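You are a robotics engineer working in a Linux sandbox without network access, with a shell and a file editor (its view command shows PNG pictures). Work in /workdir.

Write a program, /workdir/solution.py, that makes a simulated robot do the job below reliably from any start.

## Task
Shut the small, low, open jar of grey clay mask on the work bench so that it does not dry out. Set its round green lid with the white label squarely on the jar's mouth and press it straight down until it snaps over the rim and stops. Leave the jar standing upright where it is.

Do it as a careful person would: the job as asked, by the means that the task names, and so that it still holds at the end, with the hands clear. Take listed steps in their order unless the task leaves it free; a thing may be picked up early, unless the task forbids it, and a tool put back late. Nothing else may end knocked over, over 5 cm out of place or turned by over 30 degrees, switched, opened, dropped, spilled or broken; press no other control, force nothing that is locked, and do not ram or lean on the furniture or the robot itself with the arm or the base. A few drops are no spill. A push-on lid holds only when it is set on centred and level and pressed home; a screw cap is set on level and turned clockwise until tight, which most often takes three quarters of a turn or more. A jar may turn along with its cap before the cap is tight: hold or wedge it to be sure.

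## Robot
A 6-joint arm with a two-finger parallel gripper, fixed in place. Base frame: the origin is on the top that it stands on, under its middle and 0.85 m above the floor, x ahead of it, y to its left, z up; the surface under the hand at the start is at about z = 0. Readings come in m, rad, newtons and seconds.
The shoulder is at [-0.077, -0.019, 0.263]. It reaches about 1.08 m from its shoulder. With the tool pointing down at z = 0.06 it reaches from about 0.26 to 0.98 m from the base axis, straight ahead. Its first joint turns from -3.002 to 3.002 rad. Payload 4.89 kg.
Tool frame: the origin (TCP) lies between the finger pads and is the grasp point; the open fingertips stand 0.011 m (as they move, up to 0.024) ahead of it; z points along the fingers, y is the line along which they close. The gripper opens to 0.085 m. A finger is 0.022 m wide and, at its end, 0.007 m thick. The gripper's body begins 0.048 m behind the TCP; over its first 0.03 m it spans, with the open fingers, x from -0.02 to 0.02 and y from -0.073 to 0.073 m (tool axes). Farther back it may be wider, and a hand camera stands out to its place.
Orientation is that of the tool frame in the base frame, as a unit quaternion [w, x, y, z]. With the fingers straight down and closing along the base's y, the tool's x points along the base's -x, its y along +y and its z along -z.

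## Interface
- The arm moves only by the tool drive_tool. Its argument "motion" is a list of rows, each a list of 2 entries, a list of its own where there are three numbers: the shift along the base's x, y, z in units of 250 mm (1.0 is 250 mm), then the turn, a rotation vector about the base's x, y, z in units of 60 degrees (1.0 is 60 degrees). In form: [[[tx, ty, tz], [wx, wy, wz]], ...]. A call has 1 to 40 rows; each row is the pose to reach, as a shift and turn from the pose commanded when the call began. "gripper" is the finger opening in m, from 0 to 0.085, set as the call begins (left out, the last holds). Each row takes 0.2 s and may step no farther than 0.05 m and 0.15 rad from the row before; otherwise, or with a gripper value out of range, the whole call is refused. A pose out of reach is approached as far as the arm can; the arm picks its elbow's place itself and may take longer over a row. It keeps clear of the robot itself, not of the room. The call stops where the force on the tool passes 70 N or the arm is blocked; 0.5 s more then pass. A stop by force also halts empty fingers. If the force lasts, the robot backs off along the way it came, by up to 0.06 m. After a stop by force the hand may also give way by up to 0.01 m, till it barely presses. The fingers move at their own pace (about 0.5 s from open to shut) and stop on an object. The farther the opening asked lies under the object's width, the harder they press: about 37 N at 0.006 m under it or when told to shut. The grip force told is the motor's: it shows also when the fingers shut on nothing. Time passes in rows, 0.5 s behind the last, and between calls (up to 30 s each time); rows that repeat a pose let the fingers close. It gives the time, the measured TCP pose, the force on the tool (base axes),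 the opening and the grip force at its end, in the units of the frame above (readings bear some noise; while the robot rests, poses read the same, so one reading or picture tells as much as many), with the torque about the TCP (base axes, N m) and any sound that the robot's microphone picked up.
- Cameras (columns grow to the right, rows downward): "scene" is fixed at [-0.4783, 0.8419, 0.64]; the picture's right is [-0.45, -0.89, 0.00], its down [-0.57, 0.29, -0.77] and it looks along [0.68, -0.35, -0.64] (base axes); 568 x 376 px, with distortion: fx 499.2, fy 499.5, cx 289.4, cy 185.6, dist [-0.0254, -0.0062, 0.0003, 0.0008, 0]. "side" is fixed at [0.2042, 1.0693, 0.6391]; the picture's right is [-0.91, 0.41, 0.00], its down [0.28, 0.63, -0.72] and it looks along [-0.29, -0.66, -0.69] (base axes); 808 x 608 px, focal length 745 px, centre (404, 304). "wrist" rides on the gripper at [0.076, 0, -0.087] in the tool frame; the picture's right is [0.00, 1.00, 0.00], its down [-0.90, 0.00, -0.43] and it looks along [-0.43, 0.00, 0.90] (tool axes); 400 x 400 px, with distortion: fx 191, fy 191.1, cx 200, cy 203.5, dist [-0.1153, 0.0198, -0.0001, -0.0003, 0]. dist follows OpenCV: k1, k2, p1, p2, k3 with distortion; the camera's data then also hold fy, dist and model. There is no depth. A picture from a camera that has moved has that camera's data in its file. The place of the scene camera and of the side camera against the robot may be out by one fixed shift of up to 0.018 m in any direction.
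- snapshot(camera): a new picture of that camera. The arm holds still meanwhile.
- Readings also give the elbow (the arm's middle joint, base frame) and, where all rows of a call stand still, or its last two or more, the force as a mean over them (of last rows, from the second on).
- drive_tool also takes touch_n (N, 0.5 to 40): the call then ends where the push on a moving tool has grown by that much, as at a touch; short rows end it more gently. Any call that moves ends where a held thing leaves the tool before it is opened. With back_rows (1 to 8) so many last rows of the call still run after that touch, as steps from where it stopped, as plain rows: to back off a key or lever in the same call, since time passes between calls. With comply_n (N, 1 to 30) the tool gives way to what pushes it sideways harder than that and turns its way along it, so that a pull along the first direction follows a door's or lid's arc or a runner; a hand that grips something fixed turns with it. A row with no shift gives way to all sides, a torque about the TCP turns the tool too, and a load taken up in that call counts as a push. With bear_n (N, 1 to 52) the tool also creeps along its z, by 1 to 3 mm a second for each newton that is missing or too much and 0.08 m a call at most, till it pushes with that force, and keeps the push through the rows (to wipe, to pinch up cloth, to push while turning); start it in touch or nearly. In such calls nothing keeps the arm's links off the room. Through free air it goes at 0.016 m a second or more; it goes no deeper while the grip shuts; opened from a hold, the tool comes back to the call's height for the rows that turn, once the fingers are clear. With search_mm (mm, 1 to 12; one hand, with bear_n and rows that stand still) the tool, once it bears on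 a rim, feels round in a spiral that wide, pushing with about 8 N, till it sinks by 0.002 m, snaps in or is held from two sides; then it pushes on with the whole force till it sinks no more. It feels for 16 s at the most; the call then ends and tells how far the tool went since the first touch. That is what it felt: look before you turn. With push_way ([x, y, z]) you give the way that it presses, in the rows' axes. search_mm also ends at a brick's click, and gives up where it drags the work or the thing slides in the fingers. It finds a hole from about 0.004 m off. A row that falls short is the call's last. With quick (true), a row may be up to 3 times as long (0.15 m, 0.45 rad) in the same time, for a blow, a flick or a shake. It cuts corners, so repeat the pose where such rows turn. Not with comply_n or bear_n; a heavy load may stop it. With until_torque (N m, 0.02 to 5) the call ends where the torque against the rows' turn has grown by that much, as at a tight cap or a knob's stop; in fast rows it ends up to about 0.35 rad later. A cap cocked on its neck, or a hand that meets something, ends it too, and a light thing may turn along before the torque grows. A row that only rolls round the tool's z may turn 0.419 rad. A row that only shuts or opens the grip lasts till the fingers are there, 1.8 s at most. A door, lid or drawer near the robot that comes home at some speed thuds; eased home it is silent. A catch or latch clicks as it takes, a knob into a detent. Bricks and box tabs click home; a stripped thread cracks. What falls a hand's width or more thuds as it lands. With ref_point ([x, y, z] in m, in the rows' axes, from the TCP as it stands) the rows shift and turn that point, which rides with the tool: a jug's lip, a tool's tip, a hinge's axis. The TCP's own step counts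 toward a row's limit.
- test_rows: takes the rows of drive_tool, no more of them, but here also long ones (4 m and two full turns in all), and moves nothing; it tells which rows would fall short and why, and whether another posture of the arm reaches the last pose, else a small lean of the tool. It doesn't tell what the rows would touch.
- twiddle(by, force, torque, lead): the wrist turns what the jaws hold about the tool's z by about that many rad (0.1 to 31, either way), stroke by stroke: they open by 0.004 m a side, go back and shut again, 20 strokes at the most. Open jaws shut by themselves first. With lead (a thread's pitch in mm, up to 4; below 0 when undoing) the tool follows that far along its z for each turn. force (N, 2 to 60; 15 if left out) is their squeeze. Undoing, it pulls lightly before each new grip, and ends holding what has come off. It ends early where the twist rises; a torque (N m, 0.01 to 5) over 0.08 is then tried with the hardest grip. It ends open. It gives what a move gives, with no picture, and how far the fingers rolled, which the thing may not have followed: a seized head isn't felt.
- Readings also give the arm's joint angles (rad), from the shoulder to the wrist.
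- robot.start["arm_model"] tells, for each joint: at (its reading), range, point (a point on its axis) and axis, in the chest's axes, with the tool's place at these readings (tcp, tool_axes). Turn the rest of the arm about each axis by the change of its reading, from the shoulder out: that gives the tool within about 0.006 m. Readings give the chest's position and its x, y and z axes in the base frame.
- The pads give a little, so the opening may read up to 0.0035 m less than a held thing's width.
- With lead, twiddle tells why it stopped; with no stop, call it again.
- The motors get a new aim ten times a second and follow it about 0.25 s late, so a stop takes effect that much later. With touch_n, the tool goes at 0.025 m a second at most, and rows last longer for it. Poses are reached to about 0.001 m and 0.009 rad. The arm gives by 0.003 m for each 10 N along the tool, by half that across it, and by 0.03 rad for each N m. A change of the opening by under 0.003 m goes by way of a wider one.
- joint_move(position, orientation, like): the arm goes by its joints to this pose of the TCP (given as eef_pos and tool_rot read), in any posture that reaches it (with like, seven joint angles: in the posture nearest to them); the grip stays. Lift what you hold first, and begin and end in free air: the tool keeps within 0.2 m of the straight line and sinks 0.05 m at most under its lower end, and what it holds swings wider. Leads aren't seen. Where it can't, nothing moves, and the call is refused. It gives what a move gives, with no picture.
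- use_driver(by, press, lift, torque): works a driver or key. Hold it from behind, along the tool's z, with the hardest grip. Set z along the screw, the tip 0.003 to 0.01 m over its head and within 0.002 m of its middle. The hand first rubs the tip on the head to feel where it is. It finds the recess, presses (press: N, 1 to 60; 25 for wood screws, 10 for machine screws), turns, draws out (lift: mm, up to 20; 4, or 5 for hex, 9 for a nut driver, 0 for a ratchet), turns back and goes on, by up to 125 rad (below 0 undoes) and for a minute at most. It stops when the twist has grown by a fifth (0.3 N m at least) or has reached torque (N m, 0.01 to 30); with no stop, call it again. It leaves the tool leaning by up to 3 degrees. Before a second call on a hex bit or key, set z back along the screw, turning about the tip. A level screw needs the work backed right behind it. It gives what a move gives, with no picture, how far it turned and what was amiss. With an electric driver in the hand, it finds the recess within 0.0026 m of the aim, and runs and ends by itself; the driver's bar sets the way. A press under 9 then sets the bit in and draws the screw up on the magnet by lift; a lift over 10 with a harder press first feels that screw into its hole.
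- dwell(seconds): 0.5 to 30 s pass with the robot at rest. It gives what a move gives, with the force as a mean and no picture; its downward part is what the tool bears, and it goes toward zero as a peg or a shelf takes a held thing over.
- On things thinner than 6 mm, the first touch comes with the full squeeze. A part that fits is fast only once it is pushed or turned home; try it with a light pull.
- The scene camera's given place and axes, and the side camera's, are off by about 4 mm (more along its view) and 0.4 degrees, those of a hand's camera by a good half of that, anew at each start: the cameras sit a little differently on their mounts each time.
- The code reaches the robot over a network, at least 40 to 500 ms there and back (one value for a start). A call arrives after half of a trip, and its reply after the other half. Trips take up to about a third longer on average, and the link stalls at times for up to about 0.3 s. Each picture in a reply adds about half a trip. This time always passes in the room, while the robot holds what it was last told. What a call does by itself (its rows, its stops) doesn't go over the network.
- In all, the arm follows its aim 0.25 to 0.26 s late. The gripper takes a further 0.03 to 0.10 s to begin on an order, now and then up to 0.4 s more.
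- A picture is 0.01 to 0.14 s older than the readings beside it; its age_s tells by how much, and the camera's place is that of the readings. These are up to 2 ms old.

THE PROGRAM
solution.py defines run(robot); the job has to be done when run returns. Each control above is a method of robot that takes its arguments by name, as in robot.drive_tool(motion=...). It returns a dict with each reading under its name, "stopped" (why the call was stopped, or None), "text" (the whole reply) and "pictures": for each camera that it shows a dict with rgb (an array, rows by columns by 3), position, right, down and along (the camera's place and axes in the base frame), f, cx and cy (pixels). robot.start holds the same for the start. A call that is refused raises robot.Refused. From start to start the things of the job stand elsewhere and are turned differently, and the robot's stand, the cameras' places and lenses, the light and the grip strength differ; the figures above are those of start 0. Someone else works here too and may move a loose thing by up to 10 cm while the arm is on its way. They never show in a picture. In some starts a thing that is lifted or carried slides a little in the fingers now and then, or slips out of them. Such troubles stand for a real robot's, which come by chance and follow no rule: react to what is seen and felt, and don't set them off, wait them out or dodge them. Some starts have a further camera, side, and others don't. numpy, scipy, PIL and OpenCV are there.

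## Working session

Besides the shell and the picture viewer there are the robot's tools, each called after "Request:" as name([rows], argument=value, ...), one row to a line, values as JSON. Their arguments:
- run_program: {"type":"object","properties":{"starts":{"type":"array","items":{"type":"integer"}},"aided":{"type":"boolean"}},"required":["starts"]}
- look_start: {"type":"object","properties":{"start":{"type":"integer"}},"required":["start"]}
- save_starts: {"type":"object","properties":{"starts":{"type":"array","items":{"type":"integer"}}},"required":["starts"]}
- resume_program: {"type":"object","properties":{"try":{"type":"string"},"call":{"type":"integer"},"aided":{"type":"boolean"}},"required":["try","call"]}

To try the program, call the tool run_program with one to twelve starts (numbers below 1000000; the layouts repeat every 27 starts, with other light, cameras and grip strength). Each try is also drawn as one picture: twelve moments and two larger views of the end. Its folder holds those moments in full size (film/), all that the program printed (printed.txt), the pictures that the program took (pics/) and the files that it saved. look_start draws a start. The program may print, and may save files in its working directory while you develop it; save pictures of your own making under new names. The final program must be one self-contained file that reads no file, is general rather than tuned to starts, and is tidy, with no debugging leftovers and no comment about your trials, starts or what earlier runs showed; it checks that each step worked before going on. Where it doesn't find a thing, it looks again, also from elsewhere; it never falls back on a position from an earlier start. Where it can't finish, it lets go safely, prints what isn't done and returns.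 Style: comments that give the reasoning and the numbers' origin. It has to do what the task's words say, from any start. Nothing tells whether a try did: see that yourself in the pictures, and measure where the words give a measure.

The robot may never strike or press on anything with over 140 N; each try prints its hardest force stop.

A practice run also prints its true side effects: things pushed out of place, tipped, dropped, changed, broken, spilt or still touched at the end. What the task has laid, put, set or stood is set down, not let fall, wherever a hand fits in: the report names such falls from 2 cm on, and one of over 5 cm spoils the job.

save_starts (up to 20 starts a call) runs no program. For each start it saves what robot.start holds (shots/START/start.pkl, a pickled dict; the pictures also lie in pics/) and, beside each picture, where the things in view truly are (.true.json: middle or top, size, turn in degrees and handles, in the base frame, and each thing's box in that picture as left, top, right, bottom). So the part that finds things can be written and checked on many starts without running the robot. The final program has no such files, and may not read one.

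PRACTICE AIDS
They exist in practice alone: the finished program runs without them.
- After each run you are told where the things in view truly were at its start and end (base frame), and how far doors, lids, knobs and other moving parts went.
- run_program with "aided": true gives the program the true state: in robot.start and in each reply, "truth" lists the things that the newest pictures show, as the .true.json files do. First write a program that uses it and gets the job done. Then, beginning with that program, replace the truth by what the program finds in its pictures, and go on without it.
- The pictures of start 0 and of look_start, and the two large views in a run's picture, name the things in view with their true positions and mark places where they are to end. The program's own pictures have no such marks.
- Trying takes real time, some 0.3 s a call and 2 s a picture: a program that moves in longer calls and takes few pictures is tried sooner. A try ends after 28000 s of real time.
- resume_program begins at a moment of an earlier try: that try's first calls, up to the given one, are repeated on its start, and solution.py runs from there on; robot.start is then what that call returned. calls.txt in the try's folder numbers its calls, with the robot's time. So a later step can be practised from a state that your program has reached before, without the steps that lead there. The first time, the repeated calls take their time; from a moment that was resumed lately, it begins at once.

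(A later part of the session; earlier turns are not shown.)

```bash
cd /workdir && sed -n 420,920p solution.py
```

```text
        cloud.append(points[votes >= 3])
    return np.concatenate(cloud)


# The arm, from robot.start["arm_model"].
BASE = np.array([0.06, 0.0, 0.263])     # on the first axis, at the shoulder's height
UPPER_ARM, FOREARM = 0.425, 0.392
FOREARM_SIDE, TOOL_SIDE = 0.007, 0.134  # to the left of the first axis
WRIST_LINK, TOOL_LINK = 0.100, 0.242
LINK_RADIUS = 0.041

# Balls (x, y, z, radius in tool axes) that hold the lid and the open hand, sized from
# the robot's description and pictures: fingers, body, camera, and the box opposite it.
HELD_LID = [(x, y, 0.012, 0.015) for x in (-0.02, 0.02) for y in (-0.012, 0.012)]
GRIPPER = [(0, side * y, z, r) for side in (-1, 1) for y, z, r in (
    (0.047, 0.004, 0.012), (0.049, -0.016, 0.013), (0.055, -0.036, 0.018),
    (0.053, -0.062, 0.023), (0.055, -0.086, 0.018), (0.025, -0.07, 0.025))]
LOW_BALLS = len(HELD_LID + GRIPPER)
HAND = np.array(
    HELD_LID + GRIPPER
    + [(0, 0, -z, LINK_RADIUS) for z in np.linspace(0.10, 0.275, 8)]
    + [(0.078, 0, -0.10, 0.028), (0.05, 0, -0.12, 0.022)]
    + [(-0.04, 0, -0.11, 0.025), (-0.04, 0, -0.135, 0.025)])


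def wrapped(angle):
    return (angle + np.pi) % (2 * np.pi) - np.pi


def tool_axes(poses):
    """Rotation matrices of poses: the tool points down, turned by yaw, then leant."""
    poses = np.asarray(poses)
    c, s, zero = np.cos(poses[..., 5]), np.sin(poses[..., 5]), np.zeros(poses.shape[:-1])
    down = np.stack([c, s, zero, s, -c, zero, zero, zero, zero - 1], -1)
    lean = Rotation.from_rotvec(np.stack([poses[..., 3], poses[..., 4], zero], -1))
    return lean.as_matrix() @ down.reshape(*zero.shape, 3, 3)


def arm_balls(poses):
    """Middles and radii of balls round hand, wrist and forearm; and which poses
    the arm reaches in its starting posture."""
    axes = tool_axes(poses)
    hand = poses[:, None, :3] + HAND[:, :3] @ axes.transpose(0, 2, 1)
    third = poses[:, :3] - TOOL_LINK * axes[:, :, 2]    # the wrist's joints, from the tool back
    x, y, _ = (third - BASE).T
    span = np.maximum(np.hypot(x, y), 0.2)
    heading = np.arctan2(y, x) - np.arcsin(TOOL_SIDE / span)
    ahead = np.c_[np.cos(heading), np.sin(heading), 0 * heading]
    left = np.cross(UP, ahead)
    link = np.cross(axes[:, :, 2], left)
    link /= np.linalg.norm(link, axis=1, keepdims=True)
    second = third - WRIST_LINK * link
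    first = second - (TOOL_SIDE - FOREARM_SIDE) * left
    out, high = ((first - BASE) * ahead).sum(1), first[:, 2] - BASE[2]
    far = np.hypot(out, high)
    rise = np.arctan2(high, out) + np.arccos(np.clip(
        (UPPER_ARM ** 2 + far ** 2 - FOREARM ** 2) / (2 * UPPER_ARM * far), -1, 1))
    elbow = BASE + FOREARM_SIDE * left + UPPER_ARM * (
        np.cos(rise)[:, None] * ahead + np.sin(rise)[:, None] * UP)
    # Each joint's housing juts out 0.03 beyond the next link.
    links = [a[:, None] + (b - a)[:, None] * np.linspace(0, 1, n + 1)[1:, None] for a, b, n in (
        (third, second - 0.03 * link, 5), (second, first - 0.03 * left, 6), (first, elbow, 12))]
    balls = np.concatenate([hand, *links], 1)
    radii = np.r_[HAND[:, 3], np.full(balls.shape[1] - len(HAND), LINK_RADIUS)]
    # The last joint reads 0 where the link points away from the camera, and ends at 3.05.
    upright = heading + np.pi - poses[:, 5]
    last = np.pi - np.arctan2((link * axes[:, :, 1]).sum(1), (link * axes[:, :, 0]).sum(1))
    last = upright + wrapped(last - upright)
    # The robot meets itself where its upper arm leans back by 0.28, or its hand sideways by 1.01.
    reached = ((far < UPPER_ARM + FOREARM - 0.006) & (span > 0.28) & (rise < np.pi / 2 + 0.25)
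               & (abs(last) < 2.9) & (abs((axes[:, :, 2] * left).sum(1)) < np.sin(0.98)))
    return balls, radii, reached


def crowded(points, count, radius):
    """Those of the points that have so many within the radius."""
    return points[cKDTree(points).query(points, [count])[0][:, 0] <= radius]


def long_edge(points, eye, length):
    """The level way to the longest straight line among the points, and the line's place
    along that way; infinitely far if it is not of that length."""
    cells = 0.02 * np.unique(np.round((points - eye)[:, :2] / 0.02), axis=0)
    ways = spokes(np.zeros(3), UP, np.ones(1), 360)[:, 0, :2]
    steps = np.arange(0.2, 1.2, 0.01)
    # A strip 0.01 wide takes in one cell for each 0.04 of its length.
    lengths = [0.04 * np.histogram(cells @ way, steps)[0] for way in ways]
    lengths = ndimage.gaussian_filter1d(lengths, 1.5)
    k, step = np.unravel_index(lengths.argmax(), lengths.shape)
    return ways[k], eye[:2] @ ways[k] + steps[step] if lengths[k, step] > length else np.inf


class Room:
    """Distances to what stereo has seen."""

    VOXEL = 0.0075
    TALLEST = 0.36      # what is seen below this stands on the bench

    def __init__(self, points, eye, lids, jars, shunned=()):
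        """lids and jars list all places where these were seen, the present one last;
        shunned lists the poses at which a step has failed."""
        self.jar = jars[-1]
        self.shunned = shunned
        self.lid_overhang = 0.0     # of a lid that is held askew, beyond its balls

        def beside(places, gap):
            return cKDTree(np.array(places)[:, :2]).query(points[:, :2])[0] > gap

        # Leave out the bench, the robot, the lid and the jar, with their depth noise.
        points = points[(points[:, 2] > 0.018) & beside([BASE], 0.25)
                        & (beside(lids, 0.055) | (points[:, 2] > 0.05))
                        & (beside(jars, 0.055) | (points[:, 2] > 0.11))]
        # A real edge gives dozens of points to the centimetre, a false match few.
        points = crowded(points, 15, 0.01)
        # Of a plain wall only the foot shows: a line over 1 m long, as no row of loose things is.
        low = points[points[:, 2] <= self.TALLEST]
        self.to_wall, self.wall = long_edge(low, eye, 1.0)
        # What hangs higher, like a shelf, is large and shows only its front. That runs on
        # past the pictures' edge, to where the forearm is: lengthen it, and fill in behind it.
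        high = crowded(points[points[:, 2] > self.TALLEST], 100, 0.08)
        way, place = long_edge(high, eye, 0.5)
        front, along = high[abs(high[:, :2] @ way - place) < 0.02], np.array([-way[1], way[0], 0])
        high = np.r_[high, front + 0.3 * along, front - 0.3 * along]
        behind = (high - eye) * [1, 1, 0]
        behind /= np.linalg.norm(behind, axis=1, keepdims=True)
        points = np.concatenate([low] + [high + behind * d for d in np.arange(0, 0.25, 0.01)])

        places = np.array([BASE[:2], lids[-1][:2], self.jar])
        self.corner = np.append(places.min(0) - 0.4, 0.0)
        shape = ((np.append(places.max(0) + 0.4, 0.8) - self.corner) / self.VOXEL).astype(int)
        cells = np.round((points - self.corner) / self.VOXEL).astype(int)
        solid = np.zeros(shape, bool)
        solid[tuple(cells[((cells >= 0) & (cells < shape)).all(1)].T)] = True
        level = int(self.TALLEST / self.VOXEL)
        solid[..., level::-1] = np.logical_or.accumulate(solid[..., level::-1], axis=2)
        solid[..., level + 1:] = np.logical_or.accumulate(solid[..., level + 1:], axis=2)
        self.distances = ndimage.distance_transform_edt(~solid, self.VOXEL).astype(np.float32)

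    def clearance(self, poses, mind_jar=True, laden=True):
        """The least gap between arm and room at each pose; -0.1 out of reach."""
        balls, radii, reached = arm_balls(np.atleast_2d(poses))
        radii[:len(HELD_LID)] += self.lid_overhang if laden else -np.inf
        cells = np.moveaxis((balls - self.corner) / self.VOXEL, -1, 0)
        gaps = ndimage.map_coordinates(self.distances, cells, order=1, mode="nearest")
        gaps = np.minimum(gaps, self.wall - balls[..., :2] @ self.to_wall)
        # The bench counts for all but the lid and the fingers with their body.
        gaps[:, LOW_BALLS:] = np.minimum(gaps, balls[..., 2])[:, LOW_BALLS:]
        if mind_jar:
            beside = np.linalg.norm(balls[..., :2] - self.jar, axis=-1) - JAR_RADIUS
            gaps = np.minimum(gaps, np.hypot(np.maximum(beside, 0),
                                             np.maximum(balls[..., 2] - JAR_HEIGHT, 0)))
        return np.where(reached, (gaps - radii).min(1), -0.1)

    def distrust(self, pose):
        """A loss of merit near shunned poses, which at its full outweighs any gap. Glare,
        or a thing in the line of sight, is gone some 0.3 m or 0.9 rad away."""
        ways = wrapped(np.reshape(self.shunned, (-1, 6)) - pose) / np.repeat([0.3, 0.9], 3)
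        return 0.05 * np.maximum(1 - np.linalg.norm(ways, axis=1), 0).sum()


# ---------------------------------------------------------------- ways

SWING = np.array([1, 1, 1, 0.25, 0.25, 0.09])   # how far wrist and camera go per unit of pose
ROOMY = 0.035       # a gap that needs no widening
TIGHT = 0.008       # the least gap: map and arm are each good to about 0.004
LOWEST = 0.08       # of the TCP on a way, so that the lid clears the jar wherever it is put
MOST_LEAN = 0.55


def legs_cost(room, starts, ends):
    """For straight legs: their cost and least gap. Short, low and roomy is cheap;
    low, because a lid that slips out should not fall far."""
    lengths = np.linalg.norm((ends - starts) * SWING, axis=1)
    counts = (lengths / 0.01).astype(int) + 1
    firsts = np.cumsum(counts) - counts
    leg = np.repeat(np.arange(len(counts)), counts)
    share = (np.arange(len(leg)) - firsts[leg] + 0.5) / counts[leg]
    poses = starts[leg] + (ends - starts)[leg] * share[:, None]
    gaps = np.concatenate([room.clearance(part)
                           for part in np.array_split(poses, len(poses) // 20000 + 1)])
    rate = (1 + 4 * poses[:, 2] + 30 * np.maximum(1 - gaps / ROOMY, 0) ** 2
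            + 1000 * (gaps < TIGHT))
    return np.add.reduceat(rate, firsts) * lengths / counts, np.minimum.reduceat(gaps, firsts)


def plan_way(room, start, goal):
    """Poses to pass from start to goal: straight if there is room, else the best
    way through a net of random poses, which is then pulled taut."""
    ends = np.array([start, goal])
    at_ends = room.clearance(ends).min()
    if legs_cost(room, ends[:1], ends[1:])[1][0] >= ROOMY:
        return [goal]
    low = np.r_[ends[:, :2].min(0) - 0.2, LOWEST, -MOST_LEAN, -MOST_LEAN, ends[:, 5].min() - 1.2]
    high = np.r_[ends[:, :2].max(0) + 0.2, 0.42, MOST_LEAN, MOST_LEAN, ends[:, 5].max() + 1.2]
    random = np.random.default_rng(0)
    for count in (2000, 6000):
        # Half lie anywhere, half round the two ends, where the room is narrowest.
        spread = random.normal(size=(count, 6)) * random.uniform(0.01, 0.07, (count, 1)) / SWING
        nodes = np.r_[random.uniform(low, high, (count, 6)),
                      np.clip(ends[random.integers(2, size=count)] + spread + [0, 0, 0.04, 0, 0, 0],
                              low, high)]
        nodes = np.r_[ends, nodes[room.clearance(nodes) > TIGHT]]
        near = cKDTree(nodes * SWING).query(nodes * SWING, min(11, len(nodes)))[1]
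        pairs = np.c_[np.repeat(near[:, 0], near.shape[1] - 1), near[:, 1:].ravel()]
        a, b = np.unique(np.sort(np.r_[pairs, [(0, 1)]]), axis=0).T
        net = coo_matrix((legs_cost(room, nodes[a], nodes[b])[0], (a, b)), (len(nodes),) * 2)
        towards = dijkstra(net, directed=False, indices=1, return_predecessors=True)[1]
        chain = [0]
        while chain[-1] != 1:
            chain.append(towards[chain[-1]])
        way = pull_taut(room, nodes[chain], low, high, random)
        if legs_cost(room, way[:-1], way[1:])[1].min() >= min(TIGHT, at_ends - 0.001):
            return list(way[1:])
    raise Unmapped("the map shows no clear way for the arm")


def pull_taut(room, way, low, high, random):
    """Drop or shift the way's corners one by one for as long as that pays."""
    way = list(way)
    for size in np.geomspace(0.04, 0.004, 12):
        for k in range(len(way) - 2, 0, -1):
            before, corner, after = way[k - 1:k + 2]
            pulls = random.uniform(0, 1, (60, 1)) ** 2 * ((before + after) / 2 - corner)
            shifted = np.clip(corner + pulls + random.normal(size=(60, 6)) * size / SWING / 2,
                              low, high)
            tries = np.r_[[before, corner], shifted]
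            costs = (legs_cost(room, np.tile(before, (len(tries), 1)), tries)[0]
                     + legs_cost(room, tries, np.tile(after, (len(tries), 1)))[0])
            if costs[0] < 1.01 * costs.min():
                del way[k]
            else:
                way[k] = tries[costs.argmin()]
    return np.array(way)


# ---------------------------------------------------------------- grips

TIPS_OPEN, TIPS_ON_LID, TIPS_SHUT = 0.0108, 0.0158, 0.0241  # the fingertips, ahead of the TCP
HALF_FINGER = 0.011
CAMERA = np.array([0.076, 0.0, -0.087])     # in tool axes
# The hand may tilt about the line along which it closes, and still grip a level
# lid. A tilt over 0 lifts the camera; under -20 degrees it would near the bench.
TILTS = np.radians([0, 10, -10, 20, -20, 30])
LIFT = 0.065    # takes the lid from the bench to over the jar's height
HOVER = 0.035   # over the seat; even the shut fingertips clear the seated lid there


def bearing(place):
    return np.arctan2(place[1] - BASE[1], place[0] - BASE[0])


def tilted(place, yaw, tilt):
    """The pose with the hand tilted about the line along which it closes."""
    return np.r_[place, tilt * np.sin(yaw), -tilt * np.cos(yaw), yaw]


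def shifted(pose, up, back=0.0):
    """The pose raised, and moved level away from the camera's side."""
    return pose + [-back * np.cos(pose[5]), -back * np.sin(pose[5]), up, 0, 0, 0]


def tip_depth(tips, tilt):
    """How far the fingertips' lowest corner lies under the TCP."""
    return tips * np.cos(tilt) + HALF_FINGER * abs(np.sin(tilt))


def grip_pose(point, yaw, tilt):
    """The pose that grips a level lid whose lower edge has its middle at point.

    The lid is thin, so the fingertips go down to that edge. Tilted pads meet it
    so near their lowest corner that they miss only 0.0015 of its height.
    """
    pose = tilted(point + (tip_depth(TIPS_ON_LID, tilt) + 0.0003) * UP, yaw, tilt)
    from_corner = 0.0015 / max(abs(np.sin(tilt)), 0.0015 / HALF_FINGER)
    off_middle = np.sign(tilt) * (HALF_FINGER - from_corner)
    return shifted(pose, 0.0, TIPS_ON_LID * np.sin(tilt) - off_middle * np.cos(tilt))


def yaws_at(place):
    """Yaws over the whole range of the last joint."""
    return bearing(place) + np.pi + np.arange(-3.0, 2.7, 0.15)


def best_approach(room, point, tilt, yaws, yaw_now, rise, looks, **minding):
    """(merit, grip pose, look pose) for the yaw and look with most room.

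    The hand goes from one of the looks, given as (up, back), to rise over the
    grip and then straight down. The merit is the least gap on that way, less a
    few mm for turning far or for a look later in the list.
    """
    choices = []
    for yaw in yaws:
        low = grip_pose(point, yaw, tilt)
        for rank, (up, back) in enumerate(looks):
            above, look = shifted(low, rise), shifted(low, up, back)
            way = np.r_[np.linspace(low, above, 5), np.linspace(above, look, 8)]
            gap = room.clearance(way, **minding).min()
            if gap > TIGHT:
                merit = min(gap, 0.025) + 0.1 * min(gap, 0.07) - room.distrust(low)
                choices.append((merit - 0.002 * rank - 0.0015 * abs(yaw - yaw_now), low, look))
    return max(choices, key=lambda choice: choice[0], default=(-np.inf, None, None))


def fits_slope(yaw, slope):
    """Whether fingers at that yaw catch both edges of a lid whose normal has this level
    part. At 4 degrees across them, the lower pad misses a quarter of the lid's height."""
    return abs(slope[0] * np.sin(yaw) - slope[1] * np.cos(yaw)) < np.sin(np.radians(4))


def lid_approach(room, lid, tilt, yaw_now, slope=(0.0, 0.0)):
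    """The lid is looked at from along the tool's axis."""
    looks = [(up, up * np.tan(tilt)) for up in (0.10, 0.06)]
    yaws = [yaw for yaw in yaws_at(lid) if fits_slope(yaw, slope)]
    return best_approach(room, lid, tilt, yaws, yaw_now, LIFT, looks,
                         mind_jar=lid[2] == 0, laden=False)


def jar_approach(room, jar, tilt, yaw_now):
    """The jar is looked at from where the whole rim shows past the held lid; the
    lower, the larger it shows."""
    beside, _, over = tool_axes(tilted(np.zeros(3), 0.0, tilt)) @ (CAMERA - TIPS_ON_LID * UP)
    slope = (beside - LID_RADIUS) / over    # of the sight line past the lid's edge
    looks = [(up, max(0.0, LID_RADIUS + JAR_RADIUS + 0.010 - slope * up))
             for up in (HOVER, 0.07, 0.11, 0.15)]
    return best_approach(room, np.append(jar, SHUT_HEIGHT), tilt, yaws_at(jar), yaw_now, HOVER,
                         looks, mind_jar=False)


def best_tilt(room, lid, slope, jar, yaw_now):
    """The tilt with most room at both places; 10 degrees must gain 0.004 of it."""
    merits = [min(lid_approach(room, lid, tilt, yaw_now, slope)[0],
                  jar_approach(room, jar, tilt, yaw_now)[0]) - 0.023 * abs(tilt) for tilt in TILTS]
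    if max(merits) == -np.inf:
        raise Unmapped("the map shows no room for the hand at the lid or at the jar")
    return TILTS[np.argmax(merits)]


# A lid that has fallen may lean on something or lie upside down. It is gripped across
# its level diameter and pressed on the bench with one edge, till it has turned flat
# between the pads. Its lean is counted like the hand's tilt: pi is upside down.
STEEPEST = np.radians(75)       # a lid on its edge is in balance at about 80 degrees
TILT_RANGE = np.radians([-46, 60])  # camera and wrist clear the bench with the lid on edge
ODD_LIFT = 0.09     # LIFT, and the part of a lid on edge that hangs under the fingers


def touch_down_tilt(lean):
    """The hand's tilt that makes the lid tip label up, given the lid's lean in an
    upright hand; None if the hand cannot tilt so far."""
    tilt = np.clip(lean, -STEEPEST, STEEPEST) - lean
    return tilt if TILT_RANGE[0] <= tilt <= TILT_RANGE[1] else None


def odd_grip(room, middle, normal, yaw_now):
    """(point to grip, yaw, tilt, the lid's lean in an upright hand) with most room.
    A grip that can turn the lid label up goes before one that can only move it."""
    slope = np.hypot(*normal[:2])
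    if middle[2] < LID_HEIGHT:
        point, normal = middle * [1, 1, 0], np.sign(normal[2]) * UP
    else:
        # Where the lid leans, the fingertips have room to reach past its middle.
        point = middle - min(LID_HEIGHT / 2 + LID_RADIUS * slope, 0.012) * UP
    choices = []
    for yaw in yaws_at(middle):
        ahead, beside = normal[:2] @ [[np.cos(yaw), -np.sin(yaw)], [np.sin(yaw), np.cos(yaw)]]
        # Upside down counts as +pi, the side on which the hand can tilt farther.
        lean = wrapped(np.arctan2(-ahead, normal[2]) - 1) + 1
        for tilt in np.radians([-30, -15, 0, 15, 30, 45, 60]) if abs(beside) < 0.15 else ():
            low = grip_pose(point, yaw, tilt)
            way = np.linspace(low, shifted(low, ODD_LIFT), 8)
            gap = room.clearance(way, mind_jar=middle[2] < JAR_HEIGHT, laden=False).min()
            if gap > TIGHT:
                turns_up = touch_down_tilt(lean - tilt) is not None
                merit = (turns_up + min(gap, 0.025) - room.distrust(low) - 0.03 * abs(beside)
                         - 0.002 * abs(lean - tilt) - 0.0015 * abs(yaw - yaw_now))
                choices.append((merit, point, yaw, tilt, lean - tilt))
    if not choices:
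        raise Unmapped("the map shows no room for the hand where the lid has fallen")
    return max(choices, key=lambda choice: choice[0])[1:]


def laying_way(room, spot, held, lean, yaw_now):
    """Poses that lay the lid flat at the spot, as if its lower edge were a hinge, and
    bring the hand upright. held is the lid's middle in tool axes."""
    if touch_down_tilt(lean) is None:
        lean = wrapped(lean - np.pi)    # it stays upside down, to be turned where there is room
    tilt = touch_down_tilt(lean)
    choices = []
    for yaw in yaws_at(spot):
        way = []
        for share in np.linspace(1, 0, 30):
            angle = abs(lean + tilt) * share
            pose = tilted(spot, yaw, tilt * share)
            pose[:3] -= tool_axes(pose) @ held
            back = LID_RADIUS * (1 - np.cos(angle)) + LID_HEIGHT / 2 * np.sin(angle)
            way.append(shifted(pose, LID_RADIUS * np.sin(angle) + LID_HEIGHT / 2 * np.cos(angle),
                               np.sign(lean) * back))
        gap = room.clearance(way + [shifted(way[k], LIFT) for k in (0, -1)]).min()
        if gap > TIGHT:
            choices.append((min(gap, 0.025) - 0.0015 * abs(yaw - yaw_now), np.array(way)))
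    if not choices:
        raise Unmapped("the map shows no room to lay the lid down")
    return max(choices, key=lambda choice: choice[0])[1]

# ---------------------------------------------------------------- the arm

OPEN = 0.085
# The fingers press hardest from 0.006 under a thing's width on. Told to shut all the
# way, they would sweep a lid that has slipped out, and the jar under it, aside.
ON_LID = 2 * LID_RADIUS - 0.010
EMPTY = 2 * LID_RADIUS - 0.005  # the pads give by 0.0035 at most; narrower, they hold no lid
TOUCH = 3       # N; the force reading's noise is about 1
STILL = [[0.0, 0.0, 0.0], [0.0, 0.0, 0.0]]


def row(shift, turn=np.zeros(3)):
    """A row of drive_tool, in its units."""
    return [(np.asarray(shift) / 0.25).tolist(), (turn / np.radians(60)).tolist()]


class Arm:
    """The robot's calls in terms of poses, with heights counted from the bench."""

    def __init__(self, robot):
        self.robot = robot
        self.reading = robot.start
        self.bench = 0.0        # the bench's z in the base frame, as felt
        self.eye_error = np.zeros(3)    # of the hand camera's place, in its own axes
        self.holding = False
        self.snapped = False    # the microphone has heard the lid go over the rim

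    @property
    def place(self):
        return np.array(self.reading["eef_pos"]) - self.bench * UP

    @property
    def axes(self):
        return Rotation.from_quat(np.roll(self.reading["tool_rot"], -1)).as_matrix()

    @property
    def pose(self):
        joints = self.reading["joint angles"]
        return pose_of(self.place, self.axes, joints[0] + np.pi - joints[-1])

    @property
    def leans(self):
        """Whether a link has touched the room in the last call; that stops no move."""
        return "leant on" in self.reading["text"]

    def view(self, camera="wrist"):
        view = View(self.robot.snapshot(camera=camera)["pictures"][camera], camera == "wrist")
        return view.moved(self.eye_error) if view.on_hand else view

    def views(self):
        return [self.view(camera) for camera in self.robot.start["pictures"]]

    def drive(self, rows, **options):
        """Run rows, listening for the snap and watching for the loss of the lid."""
        self.reading = self.robot.drive_tool(motion=rows, **options)
        self.snapped |= "snap" in str(self.reading.get("heard"))
        if self.holding and self.reading["opening"] < EMPTY:
            self.holding = False
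            raise Slipped("the lid has slipped out of the fingers")

    def reaches(self, place):
        """Whether the hand gets there as it is turned now."""
        verdict = self.robot.test_rows(motion=[row(place - self.place)])
        return "would fall short" not in verdict["text"]

    def grip(self, opening):
        self.holding = False
        self.drive([STILL] * 4, gripper=opening)

    def follow(self, poses, **options):
        turns = Rotation.from_matrix(tool_axes(poses) @ self.axes.T).as_rotvec()
        rows = [row(pose[:3] - self.place, turn) for pose, turn in zip(poses, turns)]
        self.drive(rows, **options)
        if self.reading["stopped"]:
            raise Trouble(f"the arm was stopped: {self.reading['stopped']}")

    def move(self, goal, step=0.045, tries=2):
        """Go straight to a pose. Starting and stopping softly keeps the arm on the line."""
        start = self.pose
        turn = np.linalg.norm((goal - start)[3:])
        # The longest row, in the middle, stays under the limits of 0.05 m and 0.15 rad.
        count = int(np.pi / 2 * max(np.linalg.norm((goal - start) * SWING) / step, turn / 0.11)) + 2
        if count > 40 or turn > 2.5:
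            self.move((start + goal) / 2, step)
            self.move(goal, step)
            return
        shares = (1 - np.cos(np.linspace(0, np.pi, count + 1)[1:, None])) / 2
        was_free = not self.leans
        self.follow(start + (goal - start) * shares)
        if was_free and self.leans:
            self.follow(goal + (start - goal) * shares)
            raise Unmapped("the arm has met something that the map does not show")
        # Rows count from the commanded pose, which lies up to 0.013 too deep after a push.
        miss = np.linalg.norm((self.pose - goal) * SWING)
        if miss > 0.006 and tries > 1:
            self.move(goal, step, tries - 1)
        elif miss > 0.015:
            raise Trouble("the arm fell short of a pose")
```

```bash
cd /workdir && sed -n 920,1461p solution.py
```

```text
            raise Trouble("the arm fell short of a pose")

    def nudge(self, shift, **options):
        """A slow shift. The hand's turn is left alone, since each change of it
        takes up the joints' play anew."""
        count = int(np.linalg.norm(shift) / 0.005) + 1
        self.drive([row(shift * (k + 1) / count) for k in range(count)], **options)

    def feel_down(self, depth):
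        """Go down by depth at most; True if something was touched."""
        self.nudge(-depth * UP, touch_n=TOUCH)
        return self.reading["stopped"] is not None

    def push_down(self, force):
        self.drive([STILL] * 10, bear_n=force, push_way=[0, 0, -1])

    def lever(self, point):
        """The level way from a point to where the upward force on the tool acts."""
        force = np.array(self.reading["contact_force"])
        torque = self.reading["wrist_torque"] - np.cross(point - self.place, force)
        return np.cross(UP, torque)[:2] / max(force[2], 1.0)


def pose_of(place, axes, yaw_near):
    """The pose with these tool axes, its yaw within half a turn of yaw_near."""
    lean = np.cross(-UP, axes[:, 2])
    lean /= np.sinc(np.arccos(np.clip(-axes[2, 2], -1, 1)) / np.pi)
    x, y, _ = Rotation.from_rotvec(-lean).apply(axes[:, 0])
    return np.r_[place, lean[:2], yaw_near + wrapped(np.arctan2(y, x) - yaw_near)]


# ---------------------------------------------------------------- the job

OVER_ALL = 0.35     # a TCP height that clears bottles and pouches, which are under 0.3
LIGHT_PUSH = 10     # N; about what a centred lid needs to snap
GRIP_PUSH = 18      # N; about what a weak grip bears before the lid slides in it
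HOME_PUSHES = (28, 45)  # N, by the fingertips; the harder is a third of what is allowed


def survey_pose(heading, out, left, height, tilt):
    """A pose by a line from the arm's axis, with the camera on the arm's left."""
    way = np.array([np.cos(heading), np.sin(heading)])
    place = BASE[:2] + out * way + left * np.array([-way[1], way[0]])
    return tilted([*place, height], heading + np.pi / 2, tilt)


def overhead_track(room, place, yaw_now):
    """A zigzag of poses with the camera as nearly over the place as there is room; or none."""
    zigzag = 0.03 * np.array([(0, 0, 0), (1, 1, 1), (1, -1, 0), (-1, -1, 1), (-1, 1, 0)])
    choices = []
    for yaw in yaws_at(place)[::2]:
        over = tilted([*place, OVER_ALL], yaw, 0.0)
        # From the camera to the place, in tool axes; the picture ends at x = 0.15.
        for x, y in 0.04 * np.mgrid[-5:4, -5:6].reshape(2, -1).T:
            shifts = zigzag - tool_axes(over) @ [CAMERA[0] + x, y, 0]
            track = over + np.pad(shifts, [(0, 0), (0, 3)])
            if room.clearance(track).min() > ROOMY:
                choices.append((np.hypot(x, y) + 0.02 * abs(yaw - yaw_now), track))
    return min(choices, key=lambda choice: choice[0], default=(0, []))[1]


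def lying_lid(view):
    """The lid's lower middle and normal, where it lies label up and about level
    (within 18 degrees) on the bench or on the jar."""
    for height in (0.0, JAR_HEIGHT):
        place = find(lid_scores, height + LID_HEIGHT, [view], view.position[:2], 0.35)
        label = place is not None and fit_label(view, np.append(place, height + LABEL_HEIGHT))
        if label:
            middle, normal = label[0] - LABEL_HEIGHT * label[1], label[1]
            if normal[2] > 0.95 and (abs(middle[2]) < 0.005 or abs(middle[2] - JAR_HEIGHT) < 0.01):
                return middle, normal
    raise Trouble("the lid does not lie where it was last seen")


class Job:
    """What is known of the bench so far, and the steps of the work."""

    def __init__(self, robot):
        self.arm = Arm(robot)
        self.lids = []      # where the middle of the lid's lower edge was seen lying
        self.slope = np.zeros(2)    # its normal's level part, while it is hooked on the rim
        self.jars = []      # where the jar's axis was seen
        self.jar_lost = True
        self.surveys = 0
        self.needs_survey = True
        self.points = self.eye = None   # what the last survey saw, and from where
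        self.room = None
        self.shunned = []   # the poses at which a step has failed
        self.tilt = 0.0     # of the hand when the lid in it is level
        self.spot = None    # where the lid was first taken from the bench
        self.held = None    # the lid's lower middle and its normal, in tool axes
        self.aim = np.zeros(2)  # from the jar's axis as seen to its axis as felt

    # -- finding things

    def sight(self, views):
        """Note where these views show the lid and the jar."""
        lid = find(lid_scores, LID_HEIGHT, views)
        jar = find(jar_scores, CLAY_HEIGHT, views)
        if lid is not None:
            self.lids.append(np.append(lid, 0.0))
        if jar is not None:
            self.jars.append(jar)
            self.jar_lost = False

    def first_look(self):
        """Find the lid, and leave the hand high over the things on the bench."""
        arm = self.arm
        self.sight([View(picture, camera == "wrist")
                    for camera, picture in arm.robot.start["pictures"].items()])
        # What hangs over the bench is not known yet, so draw in a little while rising,
        # unless that leans the elbow back into the robot's body.
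        heading, out = bearing(arm.place), np.linalg.norm((arm.place - BASE)[:2])
        for change in np.arange(-0.04 * (out > 0.38), 0.1, 0.02):
            high = survey_pose(heading, out + change, 0.0, OVER_ALL, 0.0)[:3]
            if arm.reaches(high):
                break
        arm.move(np.r_[high, arm.pose[3:]])
        for turn in (0.5, 1.0, 1.5, None):
            if not self.lids:
                self.sight(arm.views())
            if self.lids:
                return
            if turn:
                arm.move(survey_pose(heading + turn, 0.55, 0.0, OVER_ALL, 0.0))
        raise Trouble("the lid is nowhere to be seen")

    def survey(self):
        """Map the bench from two rows of pictures along the left edge of the work: one
        looking down, one looking right, where the arm's wrist hangs. The rows zigzag,
        since stereo is blind to edges that run along the camera's way."""
        arm = self.arm
        heading = max(bearing(place) for place in self.lids[:1] + self.jars[:1])
        heading += 0.1 * (self.surveys % 3)     # a repeat looks from elsewhere
        self.surveys += 1
        outs = np.linspace(0.44, 0.75, 7)
        tracks = ([survey_pose(heading, out, 0.04 * (-1) ** (k // 2), 0.38 + 0.06 * (k % 2), -0.2)
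                   for k, out in enumerate(outs[::-1])],
                  [survey_pose(heading, out, -0.08, 0.52 + 0.07 * (k % 2), -0.95)
                   for k, out in enumerate(outs)])
        if self.room is not None:
            self.fly(tracks[0][0])
        elif np.linalg.norm((arm.place - BASE)[:2]) < 0.42:
            # From so close in, a straight way would lean the elbow back into the body.
            arm.move(survey_pose((heading + bearing(arm.place)) / 2, 0.47, 0.0, OVER_ALL, 0.0))
        rows = [], []
        for track, views in zip(tracks, rows):
            for pose in track:
                arm.move(pose)
                views.append(arm.view())
        error = mount_error(rows[0] + rows[1], arm.place, arm.axes)
        arm.eye_error += error
        rows = [[view.moved(error) for view in views] for views in rows]
        arm.move(survey_pose(heading, 0.65, 0.0, OVER_ALL, 0.0))
        self.points = np.concatenate([stereo(views) for views in rows])
        self.eye = np.mean([view.position for view in rows[1]], 0)
        views = rows[0] + rows[1] + arm.views()
        self.sight(views)
        # Tall things may hide the jar from these rows, and with it what stands round it.
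        if self.jar_lost:
            turn = 0.25 * (1 + self.surveys % 3)
            views += self.look_down_on(survey_pose(heading - turn, 0.6, 0.0, 0.0, 0.0)[:2])
        elif find(jar_scores, CLAY_HEIGHT, rows[0] + rows[1], self.jars[-1], 0.1) is None:
            views += self.look_down_on(self.jars[-1])
        if self.jar_lost:
            raise Unmapped("the jar is nowhere to be seen")
        del self.jars[:-1]
        self.redraw_map()
        self.needs_survey = False
        return views

    def look_down_on(self, place):
        """Add to the survey from over a place where the jar may stand; give the new views."""
        self.room = Room(self.points, self.eye, self.lids, [place])
        views = []
        for pose in overhead_track(self.room, place, self.arm.pose[5]):
            self.fly(pose)
            views.append(self.arm.view())
        self.sight(views)
        if views and not self.jar_lost:
            # From afar, a neighbour's points scatter by 0.025: by the jar, only the new ones count.
            away = np.linalg.norm(self.points[:, :2] - self.jars[-1], axis=1) > 0.06
            kept = self.points[away | (self.points[:, 2] > 0.2)]
            self.points = np.concatenate([kept, stereo(views)])
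        return views

    def redraw_map(self):
        self.room = Room(self.points, self.eye, self.lids, self.jars, self.shunned)

    def fly(self, goal):
        """Go to a pose round all that the map shows; slowly where it is narrow."""
        for corner in plan_way(self.room, self.arm.pose, goal):
            gap = legs_cost(self.room, self.arm.pose[None], corner[None])[1][0]
            self.arm.move(corner, np.clip(gap, 0.015, 0.045))

    def see_lid(self):
        """Note where the hand camera shows the lid lying, and give its lower middle."""
        middle, normal = lying_lid(self.arm.view())
        on_jar = middle[2] > JAR_HEIGHT / 2
        self.lids.append(middle * [1, 1, on_jar])
        # Off the jar's axis, a lid hooks on the rim and leans by 10 degrees or more.
        self.slope = normal[:2] * (on_jar and normal[2] < np.cos(np.radians(7)))
        if on_jar and np.linalg.norm(middle[:2] - self.jars[-1]) > JAR_RADIUS:
            self.jars.append(middle[:2])
            self.redraw_map()
        return middle

    def spots_lid(self):
        """Whether the hand camera shows the lid lying ready; if so it is noted."""
        with contextlib.suppress(Trouble):
            self.see_lid()
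            return True
        return False

    def look_again(self):
        """After a mishap: find the lid afresh, if need be in a new survey."""
        around = self.arm.place[:2]
        self.redraw_map()
        if not (self.spots_lid() or self.search(self.arm.views(), around)
                or self.search(self.survey(), around)):
            raise Trouble("the lid is not to be seen anywhere that the hand has room")

    def search(self, views, around):
        """Look closely at what is green in the views; True once the lid lies ready."""
        ruled_out = []
        # First a lid that lies label up anywhere, then up to three green patches near by.
        kinds = [(lid_scores, LID_HEIGHT, 1.0)] + [(green_scores, 0.02, 0.3)] * 3
        for scores_of, height, reach in kinds:
            guess = find(scores_of, height, views, around, reach, ruled_out)
            if guess is not None:
                if self.inspect(guess):
                    return True
                ruled_out.append(guess)
        return False

    def inspect(self, guess):
        """Look at a place from three sides; if the lid lies there, make it lie ready."""
        arm, views = self.arm, []
        for tilt in np.radians([0, 30, -20]):
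            # Aiming 0.035 up keeps the fingers over a lid that stands on its edge.
            look = lid_approach(self.room, np.append(guess, 0.035), tilt, arm.pose[5])[2]
            if look is not None:
                self.fly(look)
                if self.spots_lid():
                    return True
                views.append(arm.view())
        lid = fit_disc(views, np.append(guess, 0.025))
        if lid is None:
            return False
        self.turn_label_up(*lid)
        if not self.spots_lid():
            raise Trouble("the lid does not lie label up yet")
        return True

    def see_held_lid(self, view):
        """Measure anew how the lid sits in the fingers, as it may slide."""
        middle, normal = self.lid_in_hand, self.arm.axes @ self.held[1]
        label = fit_label(view, middle + LABEL_HEIGHT * normal, normal)
        if label is None:
            raise Trouble("the lid's label is not to be seen between the fingers")
        self.keep_hold(label[0] - LABEL_HEIGHT * label[1], label[1])
        # Between flat pads it can turn only about the line along which they close.
        tilt = np.arctan2(self.held[1][0], -self.held[1][2])
        if abs(tilt - self.tilt) > np.radians(3):
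            self.tilt = tilt

    def keep_hold(self, middle, normal):
        """Note how the lid sits in the fingers."""
        self.held = self.arm.axes.T @ (middle - self.arm.place), self.arm.axes.T @ normal

    @property
    def lid_in_hand(self):
        return self.arm.place + self.arm.axes @ self.held[0]

    # -- the steps

    def approach_jar(self):
        """The poses that seat the lid and that show the rim, for the present tilt."""
        _, low, look = jar_approach(self.room, self.jars[-1], self.tilt, self.arm.pose[5])
        if low is None:
            raise Unmapped("the map shows no room for this grip at the jar")
        return low, look

    def go_to_lid(self):
        """Bring the open hand just over the lid, following it if it is moved."""
        arm = self.arm
        for _ in range(5):
            lid = self.lids[-1]
            self.tilt = best_tilt(self.room, lid, self.slope, self.jars[-1], arm.pose[5])
            yaw = self.approach_jar()[0][5]
            _, low, look = lid_approach(self.room, lid, self.tilt, yaw, self.slope)
            self.fly(look)
            for up in (LIFT, 0.02, None):
                self.see_lid()
                moved = np.linalg.norm(self.lids[-1] - lid) > 0.015
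                if moved or not fits_slope(low[5], 0.7 * self.slope):
                    break
                if up is None:
                    return
                arm.move(shifted(grip_pose(self.lids[-1], low[5], self.tilt), up), 0.03)
            print("The lid lies elsewhere than expected.")
            if up != LIFT:
                arm.move(shifted(arm.pose, LIFT - 0.02), 0.03)
        raise Trouble("the lid does not stay put")

    def close_on(self, point):
        """From just over it, grip the lid with the fingertips down at the point's height."""
        arm = self.arm
        grip = grip_pose(point, arm.pose[5], self.tilt)
        arm.nudge((grip[:3] - arm.place) * [1, 1, 0])
        if point[2] == 0:
            # Feel for the bench, then leave room for the tips' advance as they close.
            depth = tip_depth(TIPS_OPEN, self.tilt)
            touched = arm.feel_down(arm.place[2] - depth + 0.006)
            if not touched or abs(arm.place[2] - depth) > 0.005:
                raise Trouble("the fingertips did not meet the bench beside the lid")
            arm.bench += arm.place[2] - depth
        arm.nudge((grip[2] - arm.place[2]) * UP)
        arm.grip(ON_LID)
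        if not EMPTY < arm.reading["opening"] < 2 * LID_RADIUS + 0.002:
            raise Trouble("the fingers did not close on the lid's edge")

    def pick_up(self):
        """Grip the lid, measure how it sits in the fingers, and lift it."""
        arm = self.arm
        on_bench = self.lids[-1][2] == 0
        self.close_on(self.lids[-1])
        view = arm.view()
        middle, normal = lying_lid(view)
        if on_bench:
            # Here the lid's height is known, which shows what is left of the camera's error.
            arm.eye_error -= view.axes @ UP * middle[2]
            middle[2] = 0
            if self.spot is None:
                self.spot = middle
        self.keep_hold(middle, normal)
        arm.holding = True
        arm.move(shifted(arm.pose, LIFT if on_bench else HOVER), 0.02)

    def turn_label_up(self, middle, normal):
        """Take up a lid that lies any way, and lay it flat where it lay at first."""
        arm = self.arm
        self.lids.append(middle * [1, 1, 0])
        self.redraw_map()
        point, yaw, self.tilt, lean = odd_grip(self.room, middle, normal, arm.pose[5])
        self.fly(shifted(grip_pose(point, yaw, self.tilt), ODD_LIFT))
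        arm.move(shifted(grip_pose(point, yaw, self.tilt), 0.02), 0.02)
        self.close_on(point)
        self.keep_hold(np.append(middle[:2], max(middle[2], LID_HEIGHT / 2)), normal)
        arm.holding = True
        arm.move(shifted(arm.pose, ODD_LIFT), 0.02)

        self.room.lid_overhang = 0.02
        way = laying_way(self.room, self.lids[-1] if self.spot is None else self.spot,
                         self.held[0] * [1, 0, 1], lean, yaw)
        self.fly(shifted(way[0], LIFT))
        arm.move(shifted(way[0], 0.012), 0.02)
        if not arm.feel_down(0.025):
            raise Trouble("the lid's edge did not meet the bench")
        # At about half their grip the pads let the lid turn. A change of under 0.003
        # would go by way of a wider opening, and let it topple.
        arm.drive([STILL] * 3, gripper=arm.reading["opening"] - 0.0033)
        arm.follow(way - way[0] + arm.pose, bear_n=12, push_way=[0, 0, -1])
        arm.grip(OPEN)
        arm.move(shifted(arm.pose, ODD_LIFT), 0.02)

    def go_to_jar(self):
        """Carry the lid to where the rim can be measured, following the jar if it is moved."""
        arm = self.arm
        for _ in range(5):
            self.fly(self.approach_jar()[1])
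            view = arm.view()
            self.see_held_lid(view)
            rim = fit_rim(view, self.jars[-1], 0.015)
            if rim is not None:
                self.jars.append(rim)
                return
            # Seen by a fixed camera alone, the jar's place may be out by 0.03.
            jar = fit_rim(view, self.jars[-1], 0.04)
            if jar is None:
                jar = find(jar_scores, CLAY_HEIGHT, arm.views(), self.jars[-1], 0.2)
            if jar is None:
                break
            print("The jar stands elsewhere than expected.")
            self.jars.append(jar)
            self.redraw_map()
        self.jar_lost = True
        raise Unmapped("the jar is not where it was last seen")

    def centre_lid(self, height):
        """Bring the lid's lower middle on to the jar's axis, to within 0.0004."""
        for _ in range(4):
            shift = np.append(self.jars[-1] + self.aim, height) - self.lid_in_hand
            if np.linalg.norm(shift * [1, 1, 0.3]) < 0.0004:
                break
            self.arm.nudge(shift)

    def level_over_jar(self, height):
        """Hold the lid level over the jar, with its lower edge at that height."""
        pose = tilted(np.zeros(3), self.arm.pose[5], self.tilt)
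        pose[:3] = np.append(self.jars[-1], height) - tool_axes(pose) @ self.held[0]
        if self.room.clearance(pose, mind_jar=False)[0] < TIGHT / 2:
            raise Trouble("the lid has turned in the fingers and there is no room to level it")
        self.arm.move(pose, 0.02)

    def push_on(self):
        """Lower the lid by touch and push it; True if it has gone over the rim."""
        arm = self.arm
        over_rim = (SHUT_HEIGHT + JAR_HEIGHT) / 2
        touched = arm.feel_down(self.lid_in_hand[2] - SHUT_HEIGHT + 0.004)
        if not touched:
            return False
        if self.lid_in_hand[2] > over_rim:
            # Its edge stands on the rim, on the side to which it must go. A hard push
            # would cock it and drag the jar; a light one seats it or shows that side.
            arm.push_down(LIGHT_PUSH)
            lever = arm.lever(self.lid_in_hand)
            if self.lid_in_hand[2] > over_rim and np.linalg.norm(lever) > JAR_RADIUS / 3:
                # The lid finds its seat from about 0.001 off.
                self.aim += 0.0012 * lever / np.linalg.norm(lever)
                return arm.snapped
        arm.push_down(GRIP_PUSH)
        if not arm.snapped:
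            self.see_held_lid(arm.view())
        return arm.snapped or self.lid_in_hand[2] < over_rim

    def set_on(self):
        """Put the lid on the jar, let go and lift the hand off."""
        arm = self.arm
        for _ in range(6):
            self.go_to_jar()
            self.level_over_jar(SHUT_HEIGHT + HOVER)
            for _ in range(3):
                tilt = self.tilt
                self.level_over_jar(JAR_HEIGHT + 0.010)
                self.see_held_lid(arm.view())
                if self.tilt == tilt:
                    break
            self.centre_lid(JAR_HEIGHT + 0.003)
            if self.push_on():
                arm.grip(OPEN)
            arm.move(shifted(arm.pose, HOVER), 0.02)
            if not arm.holding:
                return
        raise Trouble("the lid does not go over the rim")

    def press_home(self):
        """Press on the middle of a lid that lies in its seat; True if it is home then."""
        arm = self.arm
        middle = self.see_lid()
        # On the rim it would lean, or its lower edge would be at the jar's full height.
        if self.slope.any() or abs(middle[2] - SHUT_HEIGHT) > 0.004:
            return False
        arm.grip(0.0)
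        depth = tip_depth(TIPS_SHUT, self.tilt)
        corner = arm.axes @ [-HALF_FINGER * np.sign(self.tilt), 0, TIPS_SHUT]
        arm.nudge((middle - arm.place - corner) * [1, 1, 0])
        # Stop just short of the label and push in one go, since a lid sinks deepest
        # when it snaps under a lasting load.
        arm.feel_down(arm.place[2] - depth - LABEL_TOP - 0.003)
        for force in HOME_PUSHES:
            arm.push_down(force)
            proud = arm.place[2] - depth - LABEL_TOP
            # A cocked lid stands 0.003 proud, and more force would only jam it.
            seated = abs(proud) < 0.002
            deep = proud < 0.0003   # a quarter of the way that a loose lid can sink
            if not seated or deep and arm.snapped:
                break
        arm.move(shifted(arm.pose, 0.02), 0.02)
        arm.grip(OPEN)
        middle = self.see_lid()
        # A lid that has snapped and stops under the hardest push is as deep as it goes.
        return seated and (deep or arm.snapped) and abs(middle[2] - SHUT_HEIGHT) < 0.004

    def draw_back(self):
        """Take the hand up along its own axis, as far as there is room."""
        pose = self.arm.pose
        way = [shifted(pose, up, up * np.tan(self.tilt)) for up in np.arange(0.0, 0.15, 0.01)]
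        gaps = self.room.clearance(way, mind_jar=False)
        self.arm.move(way[np.cumprod(gaps >= min(gaps[0], 0.025)).sum() - 1], 0.02)

    def let_go(self):
        """Lay a held lid down where it was taken, and lift the open hand off."""
        arm = self.arm
        if arm.holding and self.spot is not None and not arm.snapped:
            low = lid_approach(self.room, self.spot, self.tilt, arm.pose[5])[1]
            if low is not None:
                with self.reporting():
                    self.fly(shifted(low, LIFT))
        with self.reporting():
            while arm.holding and self.lid_in_hand[2] > 0 and not arm.feel_down(0.1):
                pass
        with self.reporting():
            arm.grip(OPEN)
            arm.move(shifted(arm.pose, max(0.0, 0.095 - arm.place[2])), 0.02)

    def attempt(self):
        """Do the job from the state that things are in."""
        if self.room is None:
            self.first_look()
        if self.needs_survey:
            self.survey()
        else:
            self.look_again()
        self.go_to_lid()
        on_jar = self.lids[-1][2] > 0
        if not (on_jar and self.press_home()):
            if on_jar and self.arm.snapped:
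                # A lid that has snapped would take the jar along if it were lifted.
                raise Trouble("the lid has snapped on, but it does not feel home")
            self.pick_up()
            self.set_on()
            if not self.press_home():
                raise Trouble("the lid is not home")

    @contextlib.contextmanager
    def reporting(self):
        """Print what goes wrong within, and carry on behind it. A ValueError is
        how a fit to a useless picture fails."""
        try:
            yield
        except (Trouble, ValueError, self.arm.robot.Refused) as trouble:
            print(f"Trouble: {trouble}.")
            self.needs_survey |= isinstance(trouble, Unmapped)
            if not isinstance(trouble, Slipped):
                self.shunned.append(self.arm.pose)


def run(robot):
    """Shut the jar. After a mishap, let go safely and begin again from what is seen."""
    job = Job(robot)
    for _ in range(8):
        with job.reporting():
            job.attempt()
            break
        job.let_go()
    else:
        print("Not done: the lid is not pressed home on the jar.")
        return
    with job.reporting():
        job.draw_back()
    print("The jar is shut.")
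```

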